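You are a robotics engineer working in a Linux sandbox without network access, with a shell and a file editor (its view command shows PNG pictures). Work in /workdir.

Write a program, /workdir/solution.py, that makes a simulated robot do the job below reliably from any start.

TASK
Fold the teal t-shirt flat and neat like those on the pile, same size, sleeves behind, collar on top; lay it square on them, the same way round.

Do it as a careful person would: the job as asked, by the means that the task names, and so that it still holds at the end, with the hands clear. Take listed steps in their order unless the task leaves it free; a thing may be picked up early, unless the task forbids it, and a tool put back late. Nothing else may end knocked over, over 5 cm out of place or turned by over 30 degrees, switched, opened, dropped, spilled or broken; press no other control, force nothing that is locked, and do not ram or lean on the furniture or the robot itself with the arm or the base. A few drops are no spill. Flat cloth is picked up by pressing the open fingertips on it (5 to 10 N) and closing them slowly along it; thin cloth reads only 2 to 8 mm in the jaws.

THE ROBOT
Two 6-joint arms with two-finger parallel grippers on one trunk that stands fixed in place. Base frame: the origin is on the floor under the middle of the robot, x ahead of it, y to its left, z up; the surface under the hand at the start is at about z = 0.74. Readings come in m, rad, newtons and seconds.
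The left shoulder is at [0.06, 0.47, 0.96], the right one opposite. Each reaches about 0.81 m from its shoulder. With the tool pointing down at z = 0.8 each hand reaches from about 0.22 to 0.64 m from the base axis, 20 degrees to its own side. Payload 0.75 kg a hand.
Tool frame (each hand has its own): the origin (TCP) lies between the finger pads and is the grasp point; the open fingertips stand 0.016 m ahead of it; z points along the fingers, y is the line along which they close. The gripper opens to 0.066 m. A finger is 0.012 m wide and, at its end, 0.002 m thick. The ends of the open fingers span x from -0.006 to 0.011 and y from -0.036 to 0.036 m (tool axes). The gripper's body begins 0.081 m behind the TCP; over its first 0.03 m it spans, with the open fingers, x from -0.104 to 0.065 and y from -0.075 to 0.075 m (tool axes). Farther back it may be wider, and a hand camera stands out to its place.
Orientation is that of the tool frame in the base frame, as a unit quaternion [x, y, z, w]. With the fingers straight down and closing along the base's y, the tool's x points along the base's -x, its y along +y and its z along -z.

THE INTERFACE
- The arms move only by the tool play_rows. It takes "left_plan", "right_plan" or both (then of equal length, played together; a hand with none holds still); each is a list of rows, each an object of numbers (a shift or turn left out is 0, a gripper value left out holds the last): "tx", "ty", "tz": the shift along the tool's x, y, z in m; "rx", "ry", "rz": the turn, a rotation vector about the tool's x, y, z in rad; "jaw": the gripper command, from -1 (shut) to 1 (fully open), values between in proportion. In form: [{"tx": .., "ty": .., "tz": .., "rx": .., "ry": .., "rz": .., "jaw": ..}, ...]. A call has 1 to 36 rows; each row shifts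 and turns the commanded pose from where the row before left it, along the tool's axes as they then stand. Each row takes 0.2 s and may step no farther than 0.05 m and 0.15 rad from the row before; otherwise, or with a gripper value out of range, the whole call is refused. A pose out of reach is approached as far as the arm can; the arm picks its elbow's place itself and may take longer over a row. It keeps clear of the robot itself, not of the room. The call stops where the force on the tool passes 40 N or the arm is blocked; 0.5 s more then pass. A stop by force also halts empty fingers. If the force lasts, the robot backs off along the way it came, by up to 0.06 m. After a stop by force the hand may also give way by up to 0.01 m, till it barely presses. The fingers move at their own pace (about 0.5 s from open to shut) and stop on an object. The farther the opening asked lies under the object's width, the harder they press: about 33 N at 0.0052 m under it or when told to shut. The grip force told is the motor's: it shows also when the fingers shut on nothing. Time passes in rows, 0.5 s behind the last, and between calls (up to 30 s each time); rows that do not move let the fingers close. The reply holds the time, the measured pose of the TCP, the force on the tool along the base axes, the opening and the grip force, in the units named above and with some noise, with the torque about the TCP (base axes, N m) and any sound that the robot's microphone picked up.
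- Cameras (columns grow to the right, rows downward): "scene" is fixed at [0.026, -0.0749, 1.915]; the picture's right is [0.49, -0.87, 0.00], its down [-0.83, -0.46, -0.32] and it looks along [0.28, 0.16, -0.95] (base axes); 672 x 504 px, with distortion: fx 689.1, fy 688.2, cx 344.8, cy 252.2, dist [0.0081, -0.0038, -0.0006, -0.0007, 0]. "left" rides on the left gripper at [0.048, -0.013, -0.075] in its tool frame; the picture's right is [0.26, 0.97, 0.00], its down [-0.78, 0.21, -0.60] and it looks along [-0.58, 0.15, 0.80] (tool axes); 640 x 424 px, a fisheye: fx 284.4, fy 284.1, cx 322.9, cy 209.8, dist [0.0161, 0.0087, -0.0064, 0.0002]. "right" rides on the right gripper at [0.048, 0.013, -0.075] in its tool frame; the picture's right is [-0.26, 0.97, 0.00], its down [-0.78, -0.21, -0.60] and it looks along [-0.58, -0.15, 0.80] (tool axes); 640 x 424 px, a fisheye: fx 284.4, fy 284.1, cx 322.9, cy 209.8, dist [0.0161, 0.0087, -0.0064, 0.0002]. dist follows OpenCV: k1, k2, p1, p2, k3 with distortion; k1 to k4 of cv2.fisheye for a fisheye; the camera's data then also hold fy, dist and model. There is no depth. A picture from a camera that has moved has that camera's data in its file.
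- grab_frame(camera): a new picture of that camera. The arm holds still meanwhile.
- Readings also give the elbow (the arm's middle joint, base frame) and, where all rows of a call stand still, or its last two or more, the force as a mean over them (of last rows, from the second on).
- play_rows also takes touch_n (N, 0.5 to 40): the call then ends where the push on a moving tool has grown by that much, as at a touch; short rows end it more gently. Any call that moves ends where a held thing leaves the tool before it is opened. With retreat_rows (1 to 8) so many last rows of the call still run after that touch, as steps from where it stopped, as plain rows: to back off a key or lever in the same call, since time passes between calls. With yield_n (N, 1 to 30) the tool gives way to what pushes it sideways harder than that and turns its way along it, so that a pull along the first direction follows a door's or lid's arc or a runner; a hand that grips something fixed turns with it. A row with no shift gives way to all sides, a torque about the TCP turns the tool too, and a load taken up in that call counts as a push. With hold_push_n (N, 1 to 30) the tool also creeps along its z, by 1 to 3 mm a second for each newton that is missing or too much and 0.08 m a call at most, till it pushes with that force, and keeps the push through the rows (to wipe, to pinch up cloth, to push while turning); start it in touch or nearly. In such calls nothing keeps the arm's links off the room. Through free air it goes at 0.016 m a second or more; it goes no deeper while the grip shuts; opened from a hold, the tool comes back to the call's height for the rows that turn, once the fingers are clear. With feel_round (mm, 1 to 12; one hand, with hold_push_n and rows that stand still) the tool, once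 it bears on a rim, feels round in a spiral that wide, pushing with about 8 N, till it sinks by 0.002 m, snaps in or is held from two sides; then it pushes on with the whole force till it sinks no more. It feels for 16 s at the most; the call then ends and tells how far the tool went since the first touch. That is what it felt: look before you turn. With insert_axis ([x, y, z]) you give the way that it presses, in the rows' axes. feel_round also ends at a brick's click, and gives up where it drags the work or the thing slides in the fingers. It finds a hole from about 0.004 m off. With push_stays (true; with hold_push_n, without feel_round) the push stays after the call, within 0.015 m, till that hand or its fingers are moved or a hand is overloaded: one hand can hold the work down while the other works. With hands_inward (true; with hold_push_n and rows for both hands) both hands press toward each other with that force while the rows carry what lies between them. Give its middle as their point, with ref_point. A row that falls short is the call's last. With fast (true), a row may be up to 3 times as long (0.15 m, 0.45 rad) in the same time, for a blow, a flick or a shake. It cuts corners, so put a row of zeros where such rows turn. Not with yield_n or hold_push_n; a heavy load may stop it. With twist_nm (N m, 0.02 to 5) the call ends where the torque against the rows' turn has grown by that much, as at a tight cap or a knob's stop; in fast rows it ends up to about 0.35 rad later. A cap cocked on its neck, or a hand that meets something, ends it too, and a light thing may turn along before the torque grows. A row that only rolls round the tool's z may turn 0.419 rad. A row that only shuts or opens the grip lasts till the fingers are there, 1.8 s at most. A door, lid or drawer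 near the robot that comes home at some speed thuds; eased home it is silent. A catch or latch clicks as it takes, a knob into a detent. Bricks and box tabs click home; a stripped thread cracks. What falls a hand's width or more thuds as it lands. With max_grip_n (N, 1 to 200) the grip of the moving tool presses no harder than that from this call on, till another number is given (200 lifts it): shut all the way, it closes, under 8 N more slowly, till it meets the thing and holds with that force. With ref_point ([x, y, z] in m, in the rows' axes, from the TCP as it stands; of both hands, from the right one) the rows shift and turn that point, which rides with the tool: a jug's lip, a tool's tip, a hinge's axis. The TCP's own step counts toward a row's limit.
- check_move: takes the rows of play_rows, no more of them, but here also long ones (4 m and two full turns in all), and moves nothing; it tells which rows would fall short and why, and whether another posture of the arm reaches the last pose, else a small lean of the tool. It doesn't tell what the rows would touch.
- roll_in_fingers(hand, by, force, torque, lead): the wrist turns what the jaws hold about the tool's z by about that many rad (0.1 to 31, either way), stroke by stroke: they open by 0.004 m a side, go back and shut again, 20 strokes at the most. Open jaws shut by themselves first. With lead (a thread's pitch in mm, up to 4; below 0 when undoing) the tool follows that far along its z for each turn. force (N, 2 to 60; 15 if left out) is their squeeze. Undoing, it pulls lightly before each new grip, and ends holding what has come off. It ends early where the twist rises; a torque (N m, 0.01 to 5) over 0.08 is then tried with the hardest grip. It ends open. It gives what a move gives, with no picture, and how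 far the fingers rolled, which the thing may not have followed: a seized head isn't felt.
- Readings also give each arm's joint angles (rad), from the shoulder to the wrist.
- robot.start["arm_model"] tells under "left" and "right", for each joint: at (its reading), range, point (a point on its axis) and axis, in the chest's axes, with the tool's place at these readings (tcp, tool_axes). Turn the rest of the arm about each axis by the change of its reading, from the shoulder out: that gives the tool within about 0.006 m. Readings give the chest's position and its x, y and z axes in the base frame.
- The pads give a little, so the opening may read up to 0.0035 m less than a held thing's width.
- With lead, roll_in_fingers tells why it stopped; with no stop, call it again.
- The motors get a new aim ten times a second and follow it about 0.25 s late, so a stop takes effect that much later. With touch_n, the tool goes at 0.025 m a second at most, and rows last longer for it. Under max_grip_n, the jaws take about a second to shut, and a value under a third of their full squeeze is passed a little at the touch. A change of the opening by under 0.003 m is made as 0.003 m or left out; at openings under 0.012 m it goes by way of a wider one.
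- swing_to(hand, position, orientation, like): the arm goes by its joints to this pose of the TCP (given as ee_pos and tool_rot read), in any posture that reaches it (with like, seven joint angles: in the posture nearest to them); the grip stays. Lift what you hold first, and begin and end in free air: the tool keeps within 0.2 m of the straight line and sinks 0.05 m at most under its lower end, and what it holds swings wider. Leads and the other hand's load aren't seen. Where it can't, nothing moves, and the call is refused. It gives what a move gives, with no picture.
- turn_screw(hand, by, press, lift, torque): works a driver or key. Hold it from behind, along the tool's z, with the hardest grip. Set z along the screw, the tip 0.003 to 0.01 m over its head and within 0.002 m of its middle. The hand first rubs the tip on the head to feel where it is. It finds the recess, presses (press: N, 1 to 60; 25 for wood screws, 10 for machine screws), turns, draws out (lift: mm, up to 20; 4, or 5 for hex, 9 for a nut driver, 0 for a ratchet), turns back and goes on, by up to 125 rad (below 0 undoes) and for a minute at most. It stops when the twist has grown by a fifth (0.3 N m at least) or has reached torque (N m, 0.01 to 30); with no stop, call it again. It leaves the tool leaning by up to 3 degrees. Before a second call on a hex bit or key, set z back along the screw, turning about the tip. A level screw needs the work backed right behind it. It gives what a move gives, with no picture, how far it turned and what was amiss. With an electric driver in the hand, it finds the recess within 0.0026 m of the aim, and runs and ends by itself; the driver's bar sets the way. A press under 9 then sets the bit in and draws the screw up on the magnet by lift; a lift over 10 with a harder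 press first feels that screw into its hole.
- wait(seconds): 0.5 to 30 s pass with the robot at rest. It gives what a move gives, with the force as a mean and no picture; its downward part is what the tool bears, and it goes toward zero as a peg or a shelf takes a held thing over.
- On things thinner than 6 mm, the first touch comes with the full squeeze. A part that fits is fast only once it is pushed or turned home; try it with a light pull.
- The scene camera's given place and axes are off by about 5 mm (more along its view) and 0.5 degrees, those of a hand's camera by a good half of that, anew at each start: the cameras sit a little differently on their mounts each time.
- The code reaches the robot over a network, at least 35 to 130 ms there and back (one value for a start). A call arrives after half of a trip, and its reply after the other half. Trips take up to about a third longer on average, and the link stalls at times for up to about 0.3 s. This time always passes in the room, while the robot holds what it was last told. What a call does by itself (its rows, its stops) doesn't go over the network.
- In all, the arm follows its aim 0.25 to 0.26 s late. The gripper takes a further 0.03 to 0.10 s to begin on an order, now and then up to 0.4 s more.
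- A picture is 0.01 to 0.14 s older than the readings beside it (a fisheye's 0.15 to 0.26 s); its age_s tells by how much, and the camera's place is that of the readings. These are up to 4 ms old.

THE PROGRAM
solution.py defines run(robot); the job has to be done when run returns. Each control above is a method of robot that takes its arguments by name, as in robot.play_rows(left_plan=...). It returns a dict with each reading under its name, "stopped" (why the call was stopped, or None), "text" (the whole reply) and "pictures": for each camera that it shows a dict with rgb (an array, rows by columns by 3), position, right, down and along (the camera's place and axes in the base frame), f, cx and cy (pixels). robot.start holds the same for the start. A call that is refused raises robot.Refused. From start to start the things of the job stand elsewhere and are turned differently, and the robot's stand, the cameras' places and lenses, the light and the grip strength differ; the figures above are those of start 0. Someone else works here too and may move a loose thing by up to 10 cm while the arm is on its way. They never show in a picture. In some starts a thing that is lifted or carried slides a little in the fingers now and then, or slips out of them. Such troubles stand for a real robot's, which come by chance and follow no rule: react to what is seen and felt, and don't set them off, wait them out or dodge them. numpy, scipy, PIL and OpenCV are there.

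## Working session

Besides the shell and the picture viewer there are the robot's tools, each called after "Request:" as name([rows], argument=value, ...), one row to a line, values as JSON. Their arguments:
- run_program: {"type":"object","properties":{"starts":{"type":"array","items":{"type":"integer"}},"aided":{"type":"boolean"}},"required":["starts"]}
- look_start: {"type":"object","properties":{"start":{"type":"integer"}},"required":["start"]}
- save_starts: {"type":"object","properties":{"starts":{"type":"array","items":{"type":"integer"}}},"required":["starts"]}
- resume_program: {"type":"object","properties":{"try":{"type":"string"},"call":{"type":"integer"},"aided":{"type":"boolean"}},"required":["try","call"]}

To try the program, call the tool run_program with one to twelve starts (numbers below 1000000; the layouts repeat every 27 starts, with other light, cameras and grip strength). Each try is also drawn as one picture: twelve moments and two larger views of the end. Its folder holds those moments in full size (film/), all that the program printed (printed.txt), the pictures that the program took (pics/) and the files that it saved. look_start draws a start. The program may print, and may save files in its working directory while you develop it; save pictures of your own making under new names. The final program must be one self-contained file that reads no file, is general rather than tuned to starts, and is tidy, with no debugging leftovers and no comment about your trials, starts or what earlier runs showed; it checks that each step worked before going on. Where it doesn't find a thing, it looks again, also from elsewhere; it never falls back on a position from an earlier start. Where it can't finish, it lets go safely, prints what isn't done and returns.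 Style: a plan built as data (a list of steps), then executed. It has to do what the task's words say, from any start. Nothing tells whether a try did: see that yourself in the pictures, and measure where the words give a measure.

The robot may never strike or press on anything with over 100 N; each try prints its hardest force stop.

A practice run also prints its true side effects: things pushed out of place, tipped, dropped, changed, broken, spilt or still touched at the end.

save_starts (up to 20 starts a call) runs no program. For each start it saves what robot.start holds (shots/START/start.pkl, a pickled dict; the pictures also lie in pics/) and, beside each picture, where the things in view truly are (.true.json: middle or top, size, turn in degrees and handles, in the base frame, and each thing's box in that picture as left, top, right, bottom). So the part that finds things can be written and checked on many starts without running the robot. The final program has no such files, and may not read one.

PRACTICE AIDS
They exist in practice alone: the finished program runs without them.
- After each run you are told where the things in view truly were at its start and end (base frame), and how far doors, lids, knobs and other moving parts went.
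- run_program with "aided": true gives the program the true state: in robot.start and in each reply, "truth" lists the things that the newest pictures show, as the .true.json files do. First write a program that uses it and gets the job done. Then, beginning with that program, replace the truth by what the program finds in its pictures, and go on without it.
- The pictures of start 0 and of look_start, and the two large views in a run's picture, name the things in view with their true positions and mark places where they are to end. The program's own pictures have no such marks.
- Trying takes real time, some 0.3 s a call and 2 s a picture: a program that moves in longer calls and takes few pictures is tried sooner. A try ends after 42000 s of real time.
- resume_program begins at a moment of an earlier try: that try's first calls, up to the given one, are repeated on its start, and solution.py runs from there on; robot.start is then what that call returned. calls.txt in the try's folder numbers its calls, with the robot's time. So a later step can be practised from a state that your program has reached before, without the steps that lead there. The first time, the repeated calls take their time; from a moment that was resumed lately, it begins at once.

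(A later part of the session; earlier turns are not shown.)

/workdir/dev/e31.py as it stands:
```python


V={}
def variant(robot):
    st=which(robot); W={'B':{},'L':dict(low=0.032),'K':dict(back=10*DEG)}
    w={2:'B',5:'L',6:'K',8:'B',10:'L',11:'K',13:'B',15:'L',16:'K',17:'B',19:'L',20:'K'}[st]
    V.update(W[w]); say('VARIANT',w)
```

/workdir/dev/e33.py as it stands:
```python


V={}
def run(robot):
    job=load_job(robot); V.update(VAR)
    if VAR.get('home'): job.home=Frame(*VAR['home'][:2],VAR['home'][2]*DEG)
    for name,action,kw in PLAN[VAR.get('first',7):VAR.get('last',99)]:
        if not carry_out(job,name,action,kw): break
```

```bash
cd /workdir/dev && wc -l core.py rig.py job.py devlib.py build.py e31.py e33.py && cat core.py
```

```text
  252 core.py
  342 rig.py
  631 job.py
   91 devlib.py
    6 build.py
    7 e31.py
    8 e33.py
 1337 total
import numpy as np
import cv2
from scipy.spatial.transform import Rotation

HANDS = ("left", "right")
SIDE = {"left": 1.0, "right": -1.0}
OTHER = {"left": "right", "right": "left"}
TABLE = 0.74            # height of the table top
CLOTH = TABLE + 0.003   # height of the edge of a flat garment
PILE_HEIGHT = 0.04
PILE_SIZE = np.array([0.178, 0.163])
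STACK_HEIGHT = 0.065    # of the pile with the shirt on it
PILE_EDGE = TABLE + PILE_HEIGHT - 0.01   # height at which the pile's outline is seen
TIP = 0.016             # the fingertips stand this far ahead of the TCP
FULL_OPENING = 0.066
DEG = np.pi / 180


def mirrored(half):
    return np.array(half + [(u, -v) for u, v in half[::-1]])


# Outlines as (toward the collar, sideways): the open t-shirt from its hem, a folded one from its middle.
SHIRT = mirrored([(0.0, 0.1345), (0.2065, 0.1345), (0.1905, 0.173), (0.264, 0.2175), (0.2915, 0.175),
                  (0.3215, 0.115), (0.3465, 0.058), (0.357, 0.046), (0.3465, 0.025), (0.343, 0.008)])
FOLDED = mirrored([(-0.085, 0.055), (-0.07, 0.069), (0.0, 0.076), (0.062, 0.077), (0.074, 0.052),
                   (0.085, 0.041), (0.076, 0.02)])
DISC = np.array([-0.038, 0.013])   # the yellow disc of the print on a folded shirt


# ---------------------------------------------------------------- geometry

def turn(vector):
    """Rotation matrix of a rotation vector."""
    return cv2.Rodrigues(np.asarray(vector, float))[0]


def turn_of(matrix):
    """Rotation vector of a rotation matrix."""
    return Rotation.from_matrix(matrix).as_rotvec()


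def unit(angle):
    return np.array([np.cos(angle), np.sin(angle)])


class Frame:
    """A place on the table: u runs along the heading, v to its left."""

    def __init__(self, x, y, heading):
        self.origin, self.heading = np.array([x, y], float), float(heading)
        self.axes = np.array([unit(heading), unit(heading + np.pi / 2)])

    def to_base(self, points):
        return self.origin + np.asarray(points, float) @ self.axes

    def to_own(self, points):
        return (np.asarray(points, float) - self.origin) @ self.axes.T

    def numbers(self):
        return np.r_[self.origin, self.heading]

    def toward(self, other, share):
        return Frame(*(self.numbers() + share * (other.numbers() - self.numbers())))

    def lies_at(self, other, distance, angle):
        return np.linalg.norm(self.origin - other.origin) < distance and abs(self.heading - other.heading) < angle

    def grid(self, half_length, half_width, step):
        """Points of the table around the origin, by rows and columns."""
        u, v = np.arange(-half_length, half_length, step), np.arange(-half_width, half_width, step)
        return self.to_base(np.stack(np.meshgrid(u, v, indexing="ij"), -1))


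def stages(start, stops):
    """Frames from a start through some stops, each leg in four parts."""
    return [start] + [a.toward(b, share) for a, b in zip([start] + stops, stops) for share in (0.25, 0.5, 0.75, 1)]


def outside_by(polygon, points):
    """Signed distance of points from a clockwise polygon (positive outside), and its gradient."""
    points, sides = np.reshape(points, (-1, 2)), np.roll(polygon, -1, 0) - polygon
    rel = points[:, None] - polygon
    along = np.clip((rel * sides).sum(-1) / (sides * sides).sum(-1), 0, 1)
    off = rel - along[..., None] * sides
    nearest = (off * off).sum(-1).argmin(1)
    off, side = off[np.arange(len(points)), nearest], sides[nearest]
    sign = np.where(side[:, 0] * off[:, 1] > side[:, 1] * off[:, 0], 1.0, -1.0)
    distance = (np.linalg.norm(off, axis=1) + 1e-9) * sign
    return distance, off / distance[:, None]


# ---------------------------------------------------------------- arms

class Chain:
    """Kinematics of one arm's six turning joints, in the base frame."""
    USED = [0, 1, 3, 4, 5, 6]

    def __init__(self, model, chest):
        self.at = np.array(model["at"])[self.USED]
        self.range = np.array(model["range"])[self.USED]
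        self.points = np.array(model["point"])[self.USED] + chest
        axes = np.array(model["axis"])[self.USED]
        self.axes = axes / np.linalg.norm(axes, axis=1, keepdims=True)
        self.tcp = np.array(model["tcp"]) + chest
        self.tool = Rotation.from_matrix(np.array(model["tool_axes"]).T).as_matrix()
        self.shoulder = self.points[1]

    def solve(self, q):
        """TCP, tool axes and Jacobian at these joint angles."""
        rot, shift, axes, points = np.eye(3), np.zeros(3), [], []
        for axis, point, angle in zip(self.axes, self.points, q - self.at):
            axes.append(rot @ axis)
            points.append(rot @ point + shift)
            rot = rot @ turn(axis * angle)
            shift = points[-1] - rot @ point
        tcp, axes = rot @ self.tcp + shift, np.array(axes)
        return tcp, rot @ self.tool, np.hstack([np.cross(axes, tcp - np.array(points)), axes]).T

    def forward(self, q):
        return self.solve(q)[:2]

    def inverse(self, position, axes, q):
        """Joint angles near q for a pose, or None."""
        q = np.array(q, float)
        for _ in range(30):
            tcp, rot, jacobian = self.solve(q)
            error = np.r_[position - tcp, turn_of(axes @ rot.T)]
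            if np.abs(error).max() < 1e-4:
                return q
            step = np.linalg.solve(jacobian.T @ jacobian + 1e-6 * np.eye(6), jacobian.T @ error)
            q += step * min(1.0, 0.4 / np.abs(step).max())
        return None


# ---------------------------------------------------------------- cameras

class View:
    """One picture with the place and axes (rows: right, down, along) of its camera."""

    def __init__(self, name, picture, joints=None):
        self.name, self.joints, self.rgb = name, joints, np.asarray(picture["rgb"])
        self.position = np.array(picture["position"], float)
        self.axes = Rotation.from_matrix([picture[k] for k in ("right", "down", "along")]).as_matrix()
        self.told = (self.position, self.axes)
        self.focal = np.array([picture["f"], picture.get("fy", picture["f"])])
        self.centre = np.array([picture["cx"], picture["cy"]])
        self.dist = np.array(picture.get("dist", np.zeros(5)), float)
        self.fisheye = picture.get("model") == "fisheye"

    def _bend(self, angle):
        k, a2 = self.dist, angle * angle
        return 1 + a2 * (k[0] + a2 * (k[1] + a2 * (k[2] + a2 * k[3])))

    def _distort(self, xy):
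        k, x, y = self.dist, xy[..., 0], xy[..., 1]
        r2 = x * x + y * y
        gain = 1 + r2 * (k[0] + r2 * (k[1] + r2 * k[4]))
        return np.stack([x * gain + 2 * k[2] * x * y + k[3] * (r2 + 2 * x * x),
                         y * gain + k[2] * (r2 + 2 * y * y) + 2 * k[3] * x * y], -1)

    def pixels(self, points):
        own = (np.asarray(points, float) - self.position) @ self.axes.T
        if self.fisheye:
            radius = np.linalg.norm(own[..., :2], axis=-1, keepdims=True) + 1e-9
            angle = np.minimum(np.arctan2(radius, own[..., 2:]), 1.6)
            flat = own[..., :2] * angle * self._bend(angle) / radius
        else:
            flat = self._distort(np.clip(own[..., :2] / np.maximum(own[..., 2:], 1e-3), -1.5, 1.5))
        return flat * self.focal + self.centre

    def rays(self, pixels):
        """Unit rays of pixels, in the camera's own axes."""
        seen = (np.asarray(pixels, float) - self.centre) / self.focal
        if self.fisheye:
            radius = np.linalg.norm(seen, axis=-1, keepdims=True) + 1e-9
            angle = radius
            for _ in range(5):
                angle = radius / self._bend(angle)
            return np.concatenate([seen / radius * np.sin(angle), np.cos(angle)], -1)
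        flat = seen
        for _ in range(5):
            flat = flat + seen - self._distort(flat)
        rays = np.concatenate([flat, np.ones_like(flat[..., :1])], -1)
        return rays / np.linalg.norm(rays, axis=-1, keepdims=True)


def shown_at(view, mask, grid, height):
    """What a mask of the picture holds at a grid of points on a level."""
    pixels = view.pixels(np.dstack([grid, np.full(grid.shape[:2], height)])).astype(np.float32)
    return cv2.remap(mask.astype(np.uint8), pixels[..., 0], pixels[..., 1], cv2.INTER_NEAREST) > 0


def meet_level(position, axes, rays, height):
    """Where a camera's rays meet a level plane, and how far off that is."""
    rays = rays @ axes
    reach = (height - position[2]) / np.minimum(rays[..., 2], -0.05)
    return position[:2] + reach[..., None] * rays[..., :2], reach


def colours(rgb):
    """Masks of a picture's teal cloth, the yellow and red of its print and the table; and its teal-ness."""
    red, green, blue = cv2.GaussianBlur(rgb.astype(np.float32), (0, 0), 0.8).transpose(2, 0, 1)
    teal = (np.minimum(green, blue) - red > 0.14 * (np.maximum(green, blue) + 25)) & (blue < 1.3 * green)
    teal = cv2.morphologyEx(teal.astype(np.uint8), cv2.MORPH_OPEN, np.ones((3, 3))) > 0
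    level = np.median(green[teal]) if teal.any() else 120.0
    bright = (green > 0.92 * level) | (green > 0.65 * level) & (red > 1.1 * blue)
    table = ~teal & bright & (blue > 0.55 * red) & (green > 0.75 * red)
    cast = np.median(blue[table] / green[table]) if table.any() else 0.88
    return {"teal": teal, "red": (red > 1.5 * green + 10) & (blue > 0.7 * green),
            "yellow": (blue < 0.86 * cast * green - 6) & (red > 0.9 * green) & (red < 1.3 * green),
            "table": table, "tealness": (green + blue) / 2 - red}


def cloth_edges(view, spacing=4):
    """Pixels (to a fraction) where cloth borders on bare table, and the way out from each."""
    seen = colours(view.rgb)
    beside = cv2.dilate(seen["teal"].astype(np.uint8), np.ones((41, 41))) > 0
    cloth = cv2.morphologyEx((seen["teal"] | seen["red"] & beside).astype(np.uint8), cv2.MORPH_CLOSE, np.ones((5, 5)))
    found, steps = [np.zeros((0, 4))], np.arange(-4.0, 7.1, 0.5)
    for contour in cv2.findContours(cloth, cv2.RETR_EXTERNAL, cv2.CHAIN_APPROX_NONE)[0]:
        line = contour[:, 0].astype(np.float32)
        if len(line) < 60:
            continue
        ahead = np.roll(line, -4, 0) - np.roll(line, 4, 0)
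        normal = np.c_[-ahead[:, 1], ahead[:, 0]] / (np.linalg.norm(ahead, axis=1, keepdims=True) + 1e-6)
        line, normal = line[::spacing], normal[::spacing]
        probes = (line[:, None] + steps[:, None] * normal[:, None]).astype(np.float32)
        profile, on_table, on_cloth = (
            cv2.remap(image.astype(np.float32), probes[..., 0], probes[..., 1], cv2.INTER_LINEAR)
            for image in (seen["tealness"], seen["table"], cloth))
        profile = np.abs(profile[:, :17] - profile[:, 15:18].mean(1, keepdims=True))
        within = np.clip(0.5 + (profile - profile[:, :3].mean(1, keepdims=True) / 2) / 12, 0, 1)
        offset = steps[0] - 0.25 + 0.5 * within.sum(1)
        good = (on_table[:, -6:].min(1) > 0.5) & (on_cloth[:, :3].min(1) > 0.5)
        found.append(np.c_[line + offset[:, None] * normal, normal][good])
    return np.hsplit(np.vstack(found), 2)


def edge_points(views, thickness=0.0, base=CLOTH):
    """Where on the table pictures show the outline of cloth of this thickness."""
    found = []
    for view in views:
        pixels, normals = cloth_edges(view)
        points, along = (meet_level(view.position, view.axes, view.rays(p), base)[0]
                         for p in (pixels, pixels + normals[:, ::-1] * (1, -1)))
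        out = (along - points)[:, ::-1] * (1, -1)
        out /= np.linalg.norm(out, axis=1, keepdims=True) + 1e-9
        slant = (points - view.position[:2]) / (view.position[2] - base)
        facing_away = (out * slant).sum(1, keepdims=True) > 0
        found.append(points - slant * thickness * np.where(facing_away, 0.85, 0.3))
    return np.vstack(found)
```

```bash
cd /workdir/dev && cat rig.py
```

```text
# ---------------------------------------------------------------- moving

class Trouble(Exception):
    """A step did not work out."""


XY, Z, HEADING, LEAN, OPENING, PUSH = slice(0, 2), 2, 3, slice(4, 6), 6, 7
PARTS = {"xy": XY, "height": Z, "heading": HEADING, "lean": LEAN, "opening": OPENING, "push": PUSH}
STIFFNESS = np.array([240.0, 240, 240, 130, 130, 100])   # of the joints, N m / rad
MOST_LEAN = 49 * DEG    # beyond it the wrist straightens and loses a freedom
DOWN = np.diag([-1.0, 1.0, -1.0])


def pose(xy, height, heading=0.0, lean=(0.0, 0.0), opening=FULL_OPENING):
    """A hand's pose: the point between the fingertips, its height over the table, the heading
    (square to the closing line), the way and angle by which the fingers point off the vertical,
    the opening, and the downward push."""
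    return np.array([*xy, height, heading, *lean, opening, 0.0], float)


def changed(p, **parts):
    p = p.copy()
    for name, value in parts.items():
        p[PARTS[name]] = value
    return p


def tool_axes(p):
    return turn([p[LEAN][1], -p[LEAN][0], 0]) @ turn([0, 0, p[HEADING]]) @ DOWN


def tips_from_tcp(axes):
    """From the TCP to the point between the fingertips, at the height of their lower corners."""
    return TIP * axes[:, 2] + [0, 0, min(0.011 * axes[2, 0], -0.006 * axes[2, 0]) - TABLE]


def tcp_of(p):
    return p[:3] - tips_from_tcp(tool_axes(p))


def drawn_back(p, distance):
    """The pose moved back along the fingers."""
    return p - np.r_[distance * tool_axes(p)[:, 2], np.zeros(5)]


class Rig:
    """The robot, commanded in true poses: its joint and camera errors are allowed for."""

    def __init__(self, robot):
        self.robot, self.reading = robot, robot.start
        chest = np.array(robot.start["chest position"], float)
        self.chain = {h: Chain(robot.start["arm_model"][h], chest) for h in HANDS}
        self.errors = {"left": np.zeros(12), "right": np.zeros(12), "scene": np.zeros(6)}
        self.mount, self.command, self.at = {}, {}, {}
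        for hand in HANDS:
            view = View(hand, robot.start["pictures"][hand])
            tcp, axes = self.read_pose(hand)
            self.mount[hand] = (axes.T @ (view.position - tcp), view.axes @ axes)
            self.at[hand] = pose((0, 0), 0)
            self.take_stock(hand)

    def read_pose(self, hand):
        return (np.array(self.reading[hand + "_ee_pos"], float),
                Rotation.from_quat(self.reading[hand + "_tool_rot"]).as_matrix())

    def joints(self, hand):
        return np.array(self.reading[hand + "_joint angles"], float)[Chain.USED]

    def width(self, hand):
        return self.reading[hand + "_gripper_width"]

    def holds(self, hand):
        return self.width(hand) > 0.0006 and self.reading[hand + "_grip_force"] > 1.0

    def measured(self, hand):
        """The hand's true pose now."""
        tcp, axes = self.chain[hand].forward(self.joints(hand) + self.errors[hand][:6])
        off = axes[:2, 2]
        lean = off / (np.linalg.norm(off) + 1e-9) * np.arccos(np.clip(-axes[2, 2], -1, 1))
        heading = turn_of(turn([-lean[1], lean[0], 0]) @ axes @ DOWN)[2]
        heading += 2 * np.pi * np.round((self.at[hand][HEADING] - heading) / (2 * np.pi))
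        return np.r_[tcp + tips_from_tcp(axes), heading, lean, self.width(hand), 0.0]

    def take_stock(self, hand):
        """Go on from where the hand is, after a move that was cut short."""
        self.command[hand] = (*self.read_pose(hand), self.joints(hand), np.zeros(6))
        self.at[hand] = changed(self.measured(hand), opening=self.at[hand][OPENING])

    def trim(self, hands):
        """Let the next move make up for what the hands, at rest in free air, are off their poses."""
        for hand in hands:
            (tcp, axes, *rest), aimed, got = self.command[hand], self.at[hand], self.measured(hand)
            self.command[hand] = (tcp + tcp_of(got) - tcp_of(aimed), tool_axes(got) @ tool_axes(aimed).T @ axes, *rest)

    def spare_reach(self, hand, p):
        """How much farther out from the shoulder the wrist could go."""
        wrist = tcp_of(p) - 0.2 * tool_axes(p)[:, 2] - self.chain[hand].shoulder
        out, up = np.hypot(wrist[0], wrist[1]), wrist[2]
        if up < 0.094:
            return 0.302 + np.sqrt(max(0.09 - (up - 0.047) ** 2, 0)) - out
        return np.sqrt(max(0.606 ** 2 - up * up, 0)) - out

    def leaned(self, hand, p, along=None, spare=0.02):
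        """The pose with the fingers leaned just enough to reach it, if need be only along one line."""
        way = p[XY] - self.chain[hand].shoulder[:2]
        if along is not None:
            way = unit(along) * (way @ unit(along))
        way = way / np.linalg.norm(way)
        tries = [changed(p, lean=p[LEAN] + way * angle) for angle in np.arange(0, 49, 1.5) * DEG]
        tries = [p] + [t for t in tries if np.linalg.norm(t[LEAN]) < MOST_LEAN]
        return max(tries, key=lambda t: min(self.spare_reach(hand, t), spare))

    def rows(self, hand, poses):
        """Rows for these poses. Each joint is led by as much as its friction makes it trail."""
        chain, offset = self.chain[hand], self.errors[hand][:6]
        (tcp, axes, joints, way), rows = self.command[hand], []
        for p in poses:
            goal = chain.inverse(tcp_of(p), tool_axes(p), joints + offset)
            if goal is None:
                raise Trouble(f"the {hand} hand cannot reach {np.round(p[XY], 2)}")
            lever = np.linalg.norm((tcp_of(p) - 0.2 * tool_axes(p)[:, 2] - chain.shoulder)[:2])
            friction = np.array([0.13, 1.5 * lever, 0.42, 0.1, 0.17, 0.22]) * DEG
            sag = np.array([0, 0.73 - 2 * lever, -0.33, 0, 0.2, 0]) * DEG
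            way = np.clip(way + 3 * (goal - offset - joints) / friction, -1, 1)
            joints = goal - offset
            give = -p[PUSH] * chain.solve(goal)[2][2] / STIFFNESS
            next_tcp, next_axes = chain.forward(joints + way * friction + sag + give)
            step = np.r_[axes.T @ (next_tcp - tcp), turn_of(axes.T @ next_axes),
                         np.clip(2 * p[OPENING] / FULL_OPENING - 1, -1, 1)]
            rows.append(dict(zip(("tx", "ty", "tz", "rx", "ry", "rz", "jaw"), step.tolist())))
            tcp, axes = next_tcp, next_axes
        return rows, (tcp, axes, joints, way)

    def play(self, paths, **options):
        """Play lists of poses, one row each; tells whether all rows ran in full."""
        count = max(len(path) for path in paths.values())
        for first in range(0, count, 36):
            parts = {h: (list(path) + [path[-1]] * count)[first:min(first + 36, count)]
                     for h, path in paths.items()}
            made = {h: self.rows(h, part) for h, part in parts.items()}
            self.reading = self.robot.play_rows(**{h + "_plan": m[0] for h, m in made.items()}, **options)
            for hand, (_, command) in made.items():
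                self.command[hand], self.at[hand] = command, parts[hand][-1]
            short = self.reading["stopped"] or "out of reach" in self.reading["text"]
            self.note(list(made), short)  # DEV
            if short:
                for hand in made:
                    self.take_stock(hand)
                return False
        return True

    def through(self, goals, speed, spin):
        """Rows along straight legs through each hand's goal poses, the hands keeping in step."""
        goals = {h: np.atleast_2d(g) for h, g in goals.items()}
        paths = {h: [self.at[h]] for h in goals}
        for leg in range(max(len(g) for g in goals.values())):
            steps = {h: g[min(leg, len(g) - 1)] - paths[h][-1] for h, g in goals.items()}
            seconds = max(max(np.linalg.norm(s[:3]) / speed, np.linalg.norm(s[3:6]) / spin,
                              abs(s[OPENING]) / 0.08, abs(s[PUSH]) / 15)
                          for s in steps.values())
            count = max(1, int(np.ceil(seconds / 0.2 - 0.05)))
            for hand, step in steps.items():
                start = paths[hand][-1]
                paths[hand] += [start + step * k / count for k in range(1, count + 1)]
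        return {h: path[1:] for h, path in paths.items()}

    def move(self, goals, speed=0.15, spin=0.55, **options):
        return self.play(self.through(goals, speed, spin), **options)

    def back_off(self, hands):
        """Open the hands and draw them back along their fingers, whatever their poses."""
        self.reading = self.robot.play_rows(**{h + "_plan": [{"jaw": 0.0}] * 2 + [{"tz": -0.02}] * 5 for h in hands})
        for hand in hands:
            self.at[hand] = changed(self.at[hand], opening=FULL_OPENING / 2)
            self.take_stock(hand)

    def place(self, view, errors=None):
        """The true place and axes of a picture's camera."""
        errors = self.errors[view.name] if errors is None else errors
        if view.name == "scene":
            return view.told[0] + errors[3:], view.told[1] @ turn(errors[:3])
        tcp, axes = self.chain[view.name].forward(view.joints + errors[:6])
        spot, look = self.mount[view.name]
        return tcp + axes @ (spot + errors[9:]), look @ turn(errors[6:9]) @ axes.T

    def look(self, camera):
        if camera != "scene":
            self.reading = self.robot.wait(seconds=0.5)
        view = View(camera, self.robot.grab_frame(camera=camera)["pictures"][camera])
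        if camera != "scene":
            spot, look = self.mount[camera]
            axes = view.axes.T @ look
            view.joints = self.chain[camera].inverse(view.position - axes @ spot, axes, self.joints(camera))
        view.position, view.axes = self.place(view)
        self.keep(view)  # DEV
        return view

    def parked(self, hand):
        return pose((0.32, 0.44 * SIDE[hand]), 0.20, -30 * DEG * SIDE[hand])

    def park(self):
        self.move({hand: self.parked(hand) for hand in HANDS})

    def view_from(self, hand, target, height, heading, tilt=0.0):
        """A picture of a place from a hand's camera, with the other hand out of the way."""
        back = (height + 0.09) * np.tan(18 * DEG + tilt) - 0.048 - 0.09 * np.sin(tilt)
        xy = np.asarray(target) - unit(heading) * back
        xy[0] = max(xy[0], 0.29 if height < 0.13 else 0.25)
        for _ in range(40):
            p = self.leaned(hand, pose(xy, height, heading, unit(heading) * tilt), spare=0.025)
            if self.spare_reach(hand, p) > 0.024 and np.linalg.norm(p[LEAN]) < max(tilt + 5 * DEG, 20 * DEG):
                break
            xy = xy + (self.chain[hand].shoulder[:2] - xy) * 0.025
        self.move({hand: p, OTHER[hand]: self.parked(OTHER[hand])})
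        return self.look(hand)


# ---------------------------------------------------------------- finding things

ERROR_SIZES = {"scene": np.r_[[0.4 * DEG] * 3, 0.004, 0.004, 0.008],
               "left": np.r_[np.array([1.5, 1, 1, 4, 3, 4, 0.3, 0.3, 0.3]) * DEG, [0.003] * 3]}
ERROR_SIZES["right"] = ERROR_SIZES["left"]


def fit_shape(shape, guess, leeway, points, first_gate=0.04):
    """The numbers with which an outline best runs through the points, and which points it meets."""
    guess, leeway = np.array(guess, float), np.array(leeway, float)
    numbers = guess
    for gate in np.geomspace(first_gate, 0.003, 16):
        miss = outside_by(shape(numbers), points)[0]
        weight = 1 / (1 + (miss / gate) ** 2) / 0.005
        slope = np.array([np.clip(outside_by(shape(numbers + 1e-4 * step), points)[0] - miss, -1e-4, 1e-4)
                          for step in np.diag(leeway)]) * weight / 1e-4
        numbers = numbers - leeway * np.linalg.solve(slope @ slope.T + np.eye(len(guess)),
                                                     slope @ (miss * weight) + (numbers - guess) / leeway)
    return numbers, np.abs(outside_by(shape(numbers), points)[0]) < 0.005


def cut_off(polygon, beyond):
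    """What is left of a polygon without the part where the linear measure is positive."""
    kept = []
    for a, b, far_a, far_b in zip(polygon, np.roll(polygon, -1, 0), beyond, np.roll(beyond, -1)):
        if far_a <= 0:
            kept.append(a)
        if far_a * far_b < 0:
            kept.append(a + (b - a) * far_a / (far_a - far_b))
    return np.array(kept)


# A shirt is told by: its frame, each side's width at the hem and at the shoulder, and where it begins.
WIDTHS, BEGIN = {"left": slice(3, 5), "right": slice(5, 7)}, 7
UNFOLDED = np.array([0.3, 0.3, 0.3, 0.3, -0.01])


def shirt_shape(numbers):
    outline = cut_off(SHIRT, numbers[BEGIN] - SHIRT[:, 0])
    for side in HANDS:
        low, high = numbers[WIDTHS[side]]
        outline = cut_off(outline, SIDE[side] * outline[:, 1] - low - (high - low) * outline[:, 0] / 0.335)
    return Frame(*numbers[:3]).to_base(outline)


def fit_shirt(guesses, points, first_gate=0.04):
    """The best of the fits from these guesses, and which points it meets."""
    return max((fit_shape(shirt_shape, g, np.r_[0.1, 0.1, 0.3, np.where(np.isclose(g[3:], UNFOLDED), 1e-9, 0.01)],
                          points, first_gate) for g in guesses), key=lambda fit: fit[1].sum())


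def other_cloth(views, shirt):
    """The middle of the largest patch of teal on the table that is not the shirt, or None."""
    grid = Frame(0.5, 0, 0).grid(0.35, 0.75, 0.01)
    seen = np.zeros(grid.shape[:2], np.float32)
    for view in views:
        at = np.argwhere(shown_at(view, colours(view.rgb)["teal"], grid, PILE_EDGE))
        spots = grid[tuple(at.T)]
        below = spots + (spots - view.position[:2]) * (PILE_EDGE - CLOTH) / (view.position[2] - PILE_EDGE)
        seen[tuple(at[outside_by(shirt_shape(shirt), below)[0] > 0.02].T)] += 1
    share = cv2.GaussianBlur(np.sqrt(seen), (0, 0), 5)
    return grid[np.unravel_index(share.argmax(), share.shape)] if share.max() > 0.25 else None


def patch_near(views, colour, near, top, radius, least):
    """The middle of the patch of a colour, of at least some area, that lies nearest to a place; or None."""
    grid = Frame(*near, 0).grid(radius, radius, 0.002)
    seen = np.any([shown_at(view, colours(view.rgb)[colour], grid, top) for view in views], 0)
    count, labels = cv2.connectedComponents(cv2.morphologyEx(seen.astype(np.uint8), cv2.MORPH_CLOSE, np.ones((9, 9))))
    patches = [grid[labels == k] for k in range(1, count)]
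    return min((np.median(patch, 0) for patch in patches if len(patch) * 0.002 ** 2 > least),
               key=lambda middle: np.linalg.norm(middle - near), default=None)


def fit_folded(views, near, top):
    """The frame of a folded shirt that lies print up around a place, or None."""
    yellow = patch_near(views, "yellow", near, top, 0.17, 6e-4)
    red = None if yellow is None else patch_near(views, "red", yellow, top, 0.085, 2e-4)
    if red is None:
        return None
    heading = np.arctan2(*(Frame(0, 0, 33 * DEG).to_own(yellow - red))[::-1])
    guess = np.r_[Frame(*yellow, heading).to_base(-DISC), heading]
    points = edge_points(views, 0.02, top - 0.022)
    numbers, met = fit_shape(lambda n: Frame(*n).to_base(FOLDED), guess, (0.01, 0.01, 0.1),
                             points[np.linalg.norm(points - guess[:2], axis=1) < 0.14], 0.02)
    return Frame(*numbers) if met.sum() > 15 else None


def calibrate(rig, views, shirt):
    """Fit the joint and camera errors, and the shirt's place, to pictures of the open shirt."""
    names = ("scene", "left", "right")
    cuts = np.cumsum([len(ERROR_SIZES[n]) for n in names])
    sizes = np.concatenate([ERROR_SIZES[n] for n in names] + [[1.0] * 3])
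    slots = dict(zip(names + ("shirt",), np.split(np.arange(len(sizes)), cuts)))
    seen = [(view, view.rays(cloth_edges(view)[0])) for view in views]

    def landed(x, view, rays):
        points, reach = meet_level(*rig.place(view, x[slots[view.name]]), rays, CLOTH)
        return Frame(*x[-3:]).to_own(points), reach

    x = np.concatenate([rig.errors[n] for n in names] + [shirt.numbers()])
    for gate in np.geomspace(0.04, 0.004, 18):
        curvature, gradient, misses = np.eye(len(x)), np.r_[(x / sizes)[:-3], 0, 0, 0], []
        for view, rays in seen:
            if len(rays) < 20:
                continue
            points, reach = landed(x, view, rays)
            miss, normal = outside_by(SHIRT, points)
            weight = min(1, np.sqrt(60 / len(rays))) / (0.001 + reach / view.focal[0]) / (1 + (miss / gate) ** 2)
            slope = np.zeros((len(x), len(rays)))
            for k in np.r_[slots[view.name], slots["shirt"]]:
                moved = landed(x + 1e-4 * sizes * (np.arange(len(x)) == k), view, rays)[0]
                slope[k] = ((moved - points) * normal).sum(1) * weight / 1e-4
            curvature += slope @ slope.T
            gradient += slope @ (miss * weight)
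            misses.append(np.abs(miss[np.abs(miss) < 0.02]))
        x = x - np.linalg.solve(curvature, gradient) * sizes
    rig.errors.update({name: x[slots[name]] for name in names})
    for hand in HANDS:
        rig.at[hand] = changed(rig.measured(hand), opening=rig.at[hand][OPENING])
    for view in views:
        view.position, view.axes = rig.place(view)
    return Frame(*x[-3:]), np.median(np.concatenate(misses))
```

```bash
cd /workdir/dev && sed -n 1,330p job.py
```

```text
# ---------------------------------------------------------------- the job

HALF_WIDTH = 0.075      # from the shirt's middle line to the fold of a side
HALF_FOLD = 0.185       # from the hem to the fold across the shirt
LENGTH = SHIRT[:, 0].max()
HEM_X = 0.305           # the hem lies here while the sides are folded,
ASIDE = 0.035           # this far off the robot's middle, for both hands to reach;
NEAR_HEM_X = 0.25       # and here when the shoulders are taken
PACKET_X = 0.6          # the middle of the folded shirt lies here while the pile is before it
GAP = 0.055             # between the two
ROOM = 0.3              # the folding needs the table this far to each side
CUFF_GRIP, CORNER_GRIP = (0.2605, 0.197), (0.02, 0.1145)
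FIRM = 0.0017           # thinner than this, the jaws hold no more than the very edge
# Looks at the open shirt that calibrate the arms: place on the shirt, height, heading, tilt.
SURVEY = ([((0.12, 0.06), 0.24, 0, 0), ((0.24, 0.08), 0.22, -80, 0)],
          [((0.26, 0.16), 0.10, 0, 0), ((0.33, 0.05), 0.10, -35, 30), ((0.27, 0.15), 0.12, -130, 0),
           ((0.06, 0.10), 0.12, -90, 0), ((0.02, -0.09), 0.09, -60, 25), ((0.2, 0.15), 0.14, 40, 0)])


class Job:
    """What is known of the shirt and the pile, and the steps that work on them."""

    def __init__(self, robot):
        self.rig = Rig(robot)
        self.shirt = None       # its numbers, as shirt_shape takes them
        self.aim = None         # the numbers that the present step is to give it
        self.pile = None        # frame of the pile's top shirt
        self.home = None        # where the pile lay before it was first moved
        self.laid = None        # frame of the shirt in that of the pile, once it lies on it
        self.pile_hand = None   # the hand on the pile's side

    @property
    def frame(self):
        return Frame(*self.shirt[:3])

    def width_at(self, u):
        return {h: np.interp(u, (0, 0.335), self.shirt[WIDTHS[h]]) for h in HANDS}

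    def middle(self):
        """The frame in the middle of the shirt, once its sides are folded."""
        u = (self.shirt[BEGIN] + LENGTH) / 2
        width = self.width_at(u)
        return Frame(*self.frame.to_base((u, (width["left"] - width["right"]) / 2)), self.frame.heading)

    # ---- seeing

    def off_pile(self, points):
        return outside_by(self.pile.to_base(FOLDED), points)[0]

    def shirt_edges(self, views):
        """Points on the table where these pictures show an edge of cloth that is not the pile's."""
        flat, high = edge_points(views), edge_points(views, base=PILE_EDGE)
        u, v = self.frame.to_own(flat).T
        doubled = (u < 0.33) & (np.where(v > 0, *(self.shirt[WIDTHS[h]][0] for h in HANDS)) < 0.2)
        points = np.where(doubled[:, None], edge_points(views, 0.022 if self.shirt[BEGIN] > 0 else 0.012), flat)
        return points[(np.minimum(self.off_pile(flat), self.off_pile(high)) > 0.015) & (np.hypot(u - 0.18, v) < 0.42)]

    def shift_at(self, spot, points, radius, leeway):
        """How far the outline around a spot lies from its measured place, and how many points say so."""
        outline = shirt_shape(self.shirt) - spot
        shift, met = fit_shape(lambda n: Frame(*(spot + n[:2]), n[2]).to_base(outline), np.zeros(3),
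                               (leeway, leeway, 0.03), points[np.linalg.norm(points - spot, axis=1) < radius], radius / 4)
        return shift[:2], met.sum()

    def follow(self, expected, leeway, lying):
        """While the hands hold the shirt, find its place from the part that lies flat."""
        self.rig.trim(HANDS)
        self.shirt[:3] = expected.numbers()
        points = self.shirt_edges([self.rig.look(camera) for camera in ("scene", *HANDS)])
        points = points[lying(*expected.to_own(points).T)]
        self.shirt[:3], met = fit_shape(lambda n: shirt_shape(np.r_[n, self.shirt[3:]]), self.shirt[:3], leeway, points)
        say('follow', show(self.frame), show(expected), met.sum(), len(points))  # DEV
        return self.frame

    def measure(self, *shapes):
        """Look at the shirt from both sides and from above, and fit the best of the shapes it may have."""
        tag('look')  # DEV
        self.shirt = shapes[0].copy()
        middle = self.frame.to_base((max(0.2, (self.shirt[BEGIN] + LENGTH) / 2), 0))
        views = [self.rig.view_from(h, middle + (0, SIDE[h] * 0.07), 0.22, -SIDE[h] * 80 * DEG) for h in HANDS]
        self.rig.park()
        points = self.shirt_edges(views + [self.rig.look("scene")])
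        shifts = [(0, 0), (0.07, 0), (-0.07, 0), (0, 0.07), (0, -0.07)]
        self.shirt, met = fit_shirt([shape + np.r_[shift, np.zeros(6)] for shape in shapes for shift in shifts], points)
        stray = np.sum(outside_by(shirt_shape(self.shirt), points)[0] > 0.025)
        say('found', show(self.frame), (self.shirt[3:] * 1000).round(0), met.sum(), len(points), 'stray', stray)  # DEV
        if met.sum() < 50 or stray > 0.15 * met.sum():
            raise Trouble("the shirt does not have the shape it should have")

    def find_folded(self, near, top):
        """The frame of the folded shirt that lies on top around a place."""
        tag('pile')  # DEV
        for heading, aside in ((70, 0), (-70, -0.1), (40, 0.1)):
            views = [self.rig.view_from(self.pile_hand, near + (0, aside), top + 0.18, a * DEG) for a in (0, heading)]
            found = fit_folded(views, near, TABLE + top)
            if found is not None:
                say('folded', show(found))  # DEV
                return found
        raise Trouble("the pile was not found")

    def pile_drift(self, views):
        """How far the print on top of the pile is seen from its place; None where it does not show."""
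        top = PILE_HEIGHT if self.laid is None else STACK_HEIGHT
        disc = patch_near(views, "yellow", self.pile.to_base(DISC), TABLE + top, 0.12, 2e-4)
        say('disc', disc is not None and self.pile.to_own(disc) - DISC)  # DEV
        return None if disc is None else np.linalg.norm(self.pile.to_own(disc) - DISC)

    def find_pile(self, near):
        if self.laid is None:
            self.pile = self.find_folded(near, PILE_HEIGHT)
        else:
            shirt = self.find_folded(near, STACK_HEIGHT)
            heading = shirt.heading - self.laid.heading
            self.pile = Frame(*Frame(*shirt.origin, heading).to_base(-self.laid.origin), heading)

    # ---- touching

    def go(self, goals, speed=0.15):
        if not self.rig.move(goals, speed):
            raise Trouble("a move was cut short")

    def hover(self, goals):
        """Bring the open hands over their goals and take their pictures."""
        tag('over')  # DEV
        self.go({h: changed(drawn_back(p, 0.085), opening=FULL_OPENING) for h, p in goals.items()})
        views = [self.rig.look(h) for h in goals]
        self.rig.trim(goals)
        return views

    def hover_over_shirt(self, goals):
        """Hover, and see that the shirt, and the pile if next to it, still lie as measured; gives the shirt's edges."""
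        views = self.hover(goals)
        if self.pile.lies_at(self.before_shirt(), 0.05, np.pi) and (self.pile_drift(views) or 0) > 0.035:
            raise Trouble("the pile is not where it was")
        points = self.shirt_edges(views)
        shift, met = self.shift_at(np.mean([p[XY] for p in goals.values()], 0), points, 0.25, 0.03)
        still = np.sum(np.abs(outside_by(shirt_shape(self.shirt), points)[0]) < 0.008)
        say('hover', still, met, len(points), (shift * 1000).round(1))  # DEV
        if still < max(12, 0.7 * met):
            raise Trouble("the shirt is not where it was")
        return points

    def press(self, goals, force):
        rig = self.rig
        self.go({h: drawn_back(p, 0.034) for h, p in goals.items()}, 0.1)
        rig.trim(goals)
        tag('down')  # DEV
        self.go({h: drawn_back(p, 0.008) for h, p in goals.items()}, 0.05)
        self.go({h: [p, changed(p, push=force)] for h, p in goals.items()}, 0.013)
        self.go({h: changed(rig.at[h], height=min(rig.at[h][Z], rig.measured(h)[Z])) for h in goals}, 0.03)

    def shove(self, paths, force):
        """Press at the first pose of each path and slide what lies there along the rest."""
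        rig = self.rig
        self.press({h: path[0] for h, path in paths.items()}, force)
        tag('shove')  # DEV
        self.go({h: [changed(p, height=rig.at[h][Z], push=force) for p in path[1:]] for h, path in paths.items()}, 0.07)
        self.go({h: [changed(rig.at[h], xy=2 * rig.at[h][XY] - rig.measured(h)[XY])] * 3 + [changed(rig.at[h], push=0)]
                 for h in paths}, 0.04)
        self.withdraw(paths)

    def pinch(self, grips, force, thickness, tilt=0.0, roll=3 * DEG, lead=0.0):
        """Take edges of the shirt: one fingertip presses on it and the other slides in from the table.
        Each grip is: the place on the cloth, the way out over the edge, the hand's heading, its opening."""
        rig = self.rig

        def hand_pose(hand, wider=0.0):
            _, out, heading, opening = grips[hand]
            lean = unit(heading) * tilt - unit(out) * roll
            p = pose(inner[hand] + unit(out) * opening / 2, thickness, heading, lean, opening + wider)
            return rig.leaned(hand, p, heading, 0.015)

        def closing(hand):
            wide, out = rig.at[hand], unit(grips[hand][1])
            shut = changed(wide, xy=wide[XY] - out * (wide[OPENING] / 2 + lead), opening=0,
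                           height=wide[Z] - np.sin(roll) * wide[OPENING] / 2)
            return [wide + (shut - wide) * f for f in np.linspace(0, 1 - 0.013 / wide[OPENING], 5)[1:]] + [shut] * 3

        inner = {h: grip[0] for h, grip in grips.items()}
        points = self.hover_over_shirt({h: hand_pose(h) for h in grips})
        inner = {h: spot + self.shift_at(spot, points, 0.06, 0.003)[0] for h, spot in inner.items()}
        weak = list(grips)
        for wider in (0.0, 0.006, 0.012):
            if wider:
                tag('again')  # DEV
                self.go({h: changed(rig.at[h], push=0, height=thickness + 0.008) for h in weak}, 0.05)
                self.go({h: changed(hand_pose(h, wider), height=thickness + 0.008) for h in weak}, 0.05)
            self.press({h: hand_pose(h, wider) for h in weak}, force)
            tag('close')  # DEV
            rig.play({h: closing(h) for h in weak})
            weak = [h for h in grips if not rig.holds(h) or rig.width(h) < FIRM]
            if not weak:
                break
        if not self.holding():
            raise Trouble("a hand did not get the cloth")

    def holding(self):
        return all(self.rig.holds(hand) for hand in HANDS)

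    def carry(self, paths, speed, onward=1.0, back=None):
        """Carry the cloth with both hands. If it slips beyond some share of the way, the other hand
        finishes alone; before that it puts the cloth back, by the poses given or else the way it came."""
        rig = self.rig

        def follow(poses):
            return rig.move({h: [rig.leaned(h, p, spare=0.015) for p in poses[h]] for h in HANDS}, speed)

        start = dict(rig.at)
        if follow(paths) and self.holding():
            return
        reached = np.argmin([np.linalg.norm((p - rig.at["left"])[:3]) for p in paths["left"]])
        if reached >= onward * len(paths["left"]):
            follow({h: path[reached:] for h, path in paths.items()})
            return
        follow(back(rig.at) if back else {h: path[:reached][::-1] + [start[h]] for h, path in paths.items()})
        raise Trouble("the cloth slipped from a hand")

    def release(self, ways, opening, rise):
        """Open the hands and stroke the edges that they held down flat, each along its own way."""
        rig, paths = self.rig, {}
        tag('open')  # DEV
        for hand, way in ways.items():
            held = rig.at[hand]
            opened = changed(held, xy=held[XY] + way / np.linalg.norm(way) * 0.01, opening=opening)
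            stroked = changed(opened, xy=opened[XY] + way, height=held[Z] + rise)
            paths[hand] = [rig.leaned(hand, p, spare=0.01) for p in (opened, opened, stroked)]
        rig.move(paths, 0.05)
        self.withdraw(ways)

    def withdraw(self, hands):
        tag('up')  # DEV
        paths = {}
        for hand in hands:
            p = changed(self.rig.at[hand], push=0)
            lifted = [changed(p, xy=p[XY] - p[LEAN] * back, height=p[Z] + up) for back, up in ((0.01, 0.035), (0.04, 0.11))]
            paths[hand] = [self.rig.leaned(hand, q, spare=0.01) for q in lifted]
        self.rig.move(paths)

    def let_go(self):
        """Open the hands where they are, and take them away."""
        rig = self.rig
        low = [h for h in HANDS if rig.at[h][OPENING] < 0.01 or rig.at[h][Z] < 0.08]
        if low:
            try:
                rig.move({h: changed(rig.at[h], push=0, height=rig.at[h][Z] + 0.004) for h in low})
                rig.move({h: changed(rig.at[h], opening=max(0.03, rig.at[h][OPENING])) for h in low})
                self.withdraw(low)
            except (Trouble, rig.robot.Refused):
                rig.back_off(low)
        rig.park()
        rig.trim(HANDS)

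    def look_again(self):
        """Find out how things lie after a step went wrong."""
        if self.pile is not None:
            self.find_pile(self.pile.origin)
            if self.laid is None:
                self.measure(*[shape for shape in (self.shirt, self.aim) if shape is not None])

    def slide_shirt(self, spots, stops, headings, force):
        """Press on spots of the shirt and slide it so that its middle runs through these frames."""
        rig, start = self.rig, self.middle() if len(spots) == 1 else self.frame
        way = stages(start, stops)
        height = 0.006 if self.shirt[BEGIN] > 0 else 0.003
        paths = {h: [pose(now.to_base(spot), height, now.heading + headings[h]) for now in way] for h, spot in spots.items()}
        paths = {h: [rig.leaned(h, p, p[HEADING]) for p in path] for h, path in paths.items()}
        self.aim = np.r_[stops[-1].to_base(start.to_own(self.shirt[:2])), stops[-1].heading, self.shirt[3:]]
        self.hover_over_shirt({h: path[0] for h, path in paths.items()})
        self.shove(paths, force)
        self.measure(self.aim)

    def slide_pile(self, goal, within, via=None):
        """Press on the middle of the pile and slide it to a goal. It turns only while it is on its way."""
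        rig, hand = self.rig, self.pile_hand
        top = PILE_HEIGHT if self.laid is None else STACK_HEIGHT
        for _ in range(3):
            start = self.pile
            if start.lies_at(goal, *within):
                return
            if via is None or start.lies_at(goal, 0.08, np.pi):
                detour = max(0, abs(goal.heading - start.heading) / 3 - np.linalg.norm(goal.origin - start.origin))
                via = (start.origin + goal.origin) / 2 + (0, SIDE[hand] * min(detour, 0.05))
            legs = [np.linalg.norm(via - end.origin) for end in (start, goal)]
            way = stages(start, [Frame(*via, start.toward(goal, legs[0] / sum(legs)).heading), goal])
            path = [pose(now.origin, PILE_HEIGHT + (-0.003 if self.laid is None else 0.008),
                         now.heading - SIDE[hand] * 10 * DEG) for now in way]
            path = [rig.leaned(hand, p, p[HEADING]) for p in path]
            drift = self.pile_drift(self.hover({hand: changed(path[0], height=top)}))
            if drift is None or drift > 0.035:
                raise Trouble("the pile is not where it was")
            self.home = self.home or self.pile
            self.shove({hand: path}, 6.0)
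            self.pile, via = goal, None
            self.find_pile(goal.origin)
            pprobe(self, 'pile')  # DEV
        if not self.pile.lies_at(goal, *np.multiply(within, 1.7)):
            raise Trouble("the pile does not slide into place")

    def push_path(self, hand, goal):
        """Poses that push the pile outward by its side, low down, and where that leaves it. It keeps to
        the two fingertips while it goes within 30 degrees of straight ahead."""
        side, start = SIDE[self.pile_hand], self.pile
        u, v = start.to_own(goal.origin)
        way, distance, depth = np.arctan2(-side * u, side * v), np.hypot(u, v), PILE_SIZE[1] / 2
        turned = np.clip(goal.heading - start.heading, -min(3 * distance, 0.7), min(3 * distance, 0.7))
        aslant = np.clip(way, max(0, turned) - 30 * DEG, min(0, turned) + 30 * DEG)
        distance = min(distance * np.cos(way - aslant), side * v / np.cos(aslant) + 0.01)
        end = Frame(*start.to_base(unit(side * np.pi / 2 + aslant) * distance), start.heading + turned)

        def behind(frame, gap):
            facing = Frame(*frame.origin, frame.heading + side * np.pi / 2)
            p = pose(facing.to_base((-depth - gap, -depth * np.tan(aslant - turned / 2))), V.get('tip', 0.0),
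                     frame.heading - SIDE[hand] * np.pi / 2, facing.axes[0] * 24 * DEG)
            return self.rig.leaned(hand, p, facing.heading, 0.012)

        return [behind(start, 0.035)] + [behind(now, 0.006) for now in stages(start, [end])] + [behind(end, 0.03)], end

    def push_pile(self, hand, goal):
        path, end = self.push_path(hand, goal)
        self.go({OTHER[hand]: self.rig.parked(OTHER[hand])})
        self.go({hand: self.rig.leaned(hand, changed(path[0], height=0.1), path[0][HEADING])})
        self.rig.trim([hand])
        tag('push')  # DEV
        self.go({hand: changed(path[0], height=0.012)}, 0.08)
        self.go({hand: path[0]}, 0.02)
        self.go({hand: path[1]}, 0.03)
        self.go({hand: path[2:]}, 0.06)
        self.withdraw([hand])
```

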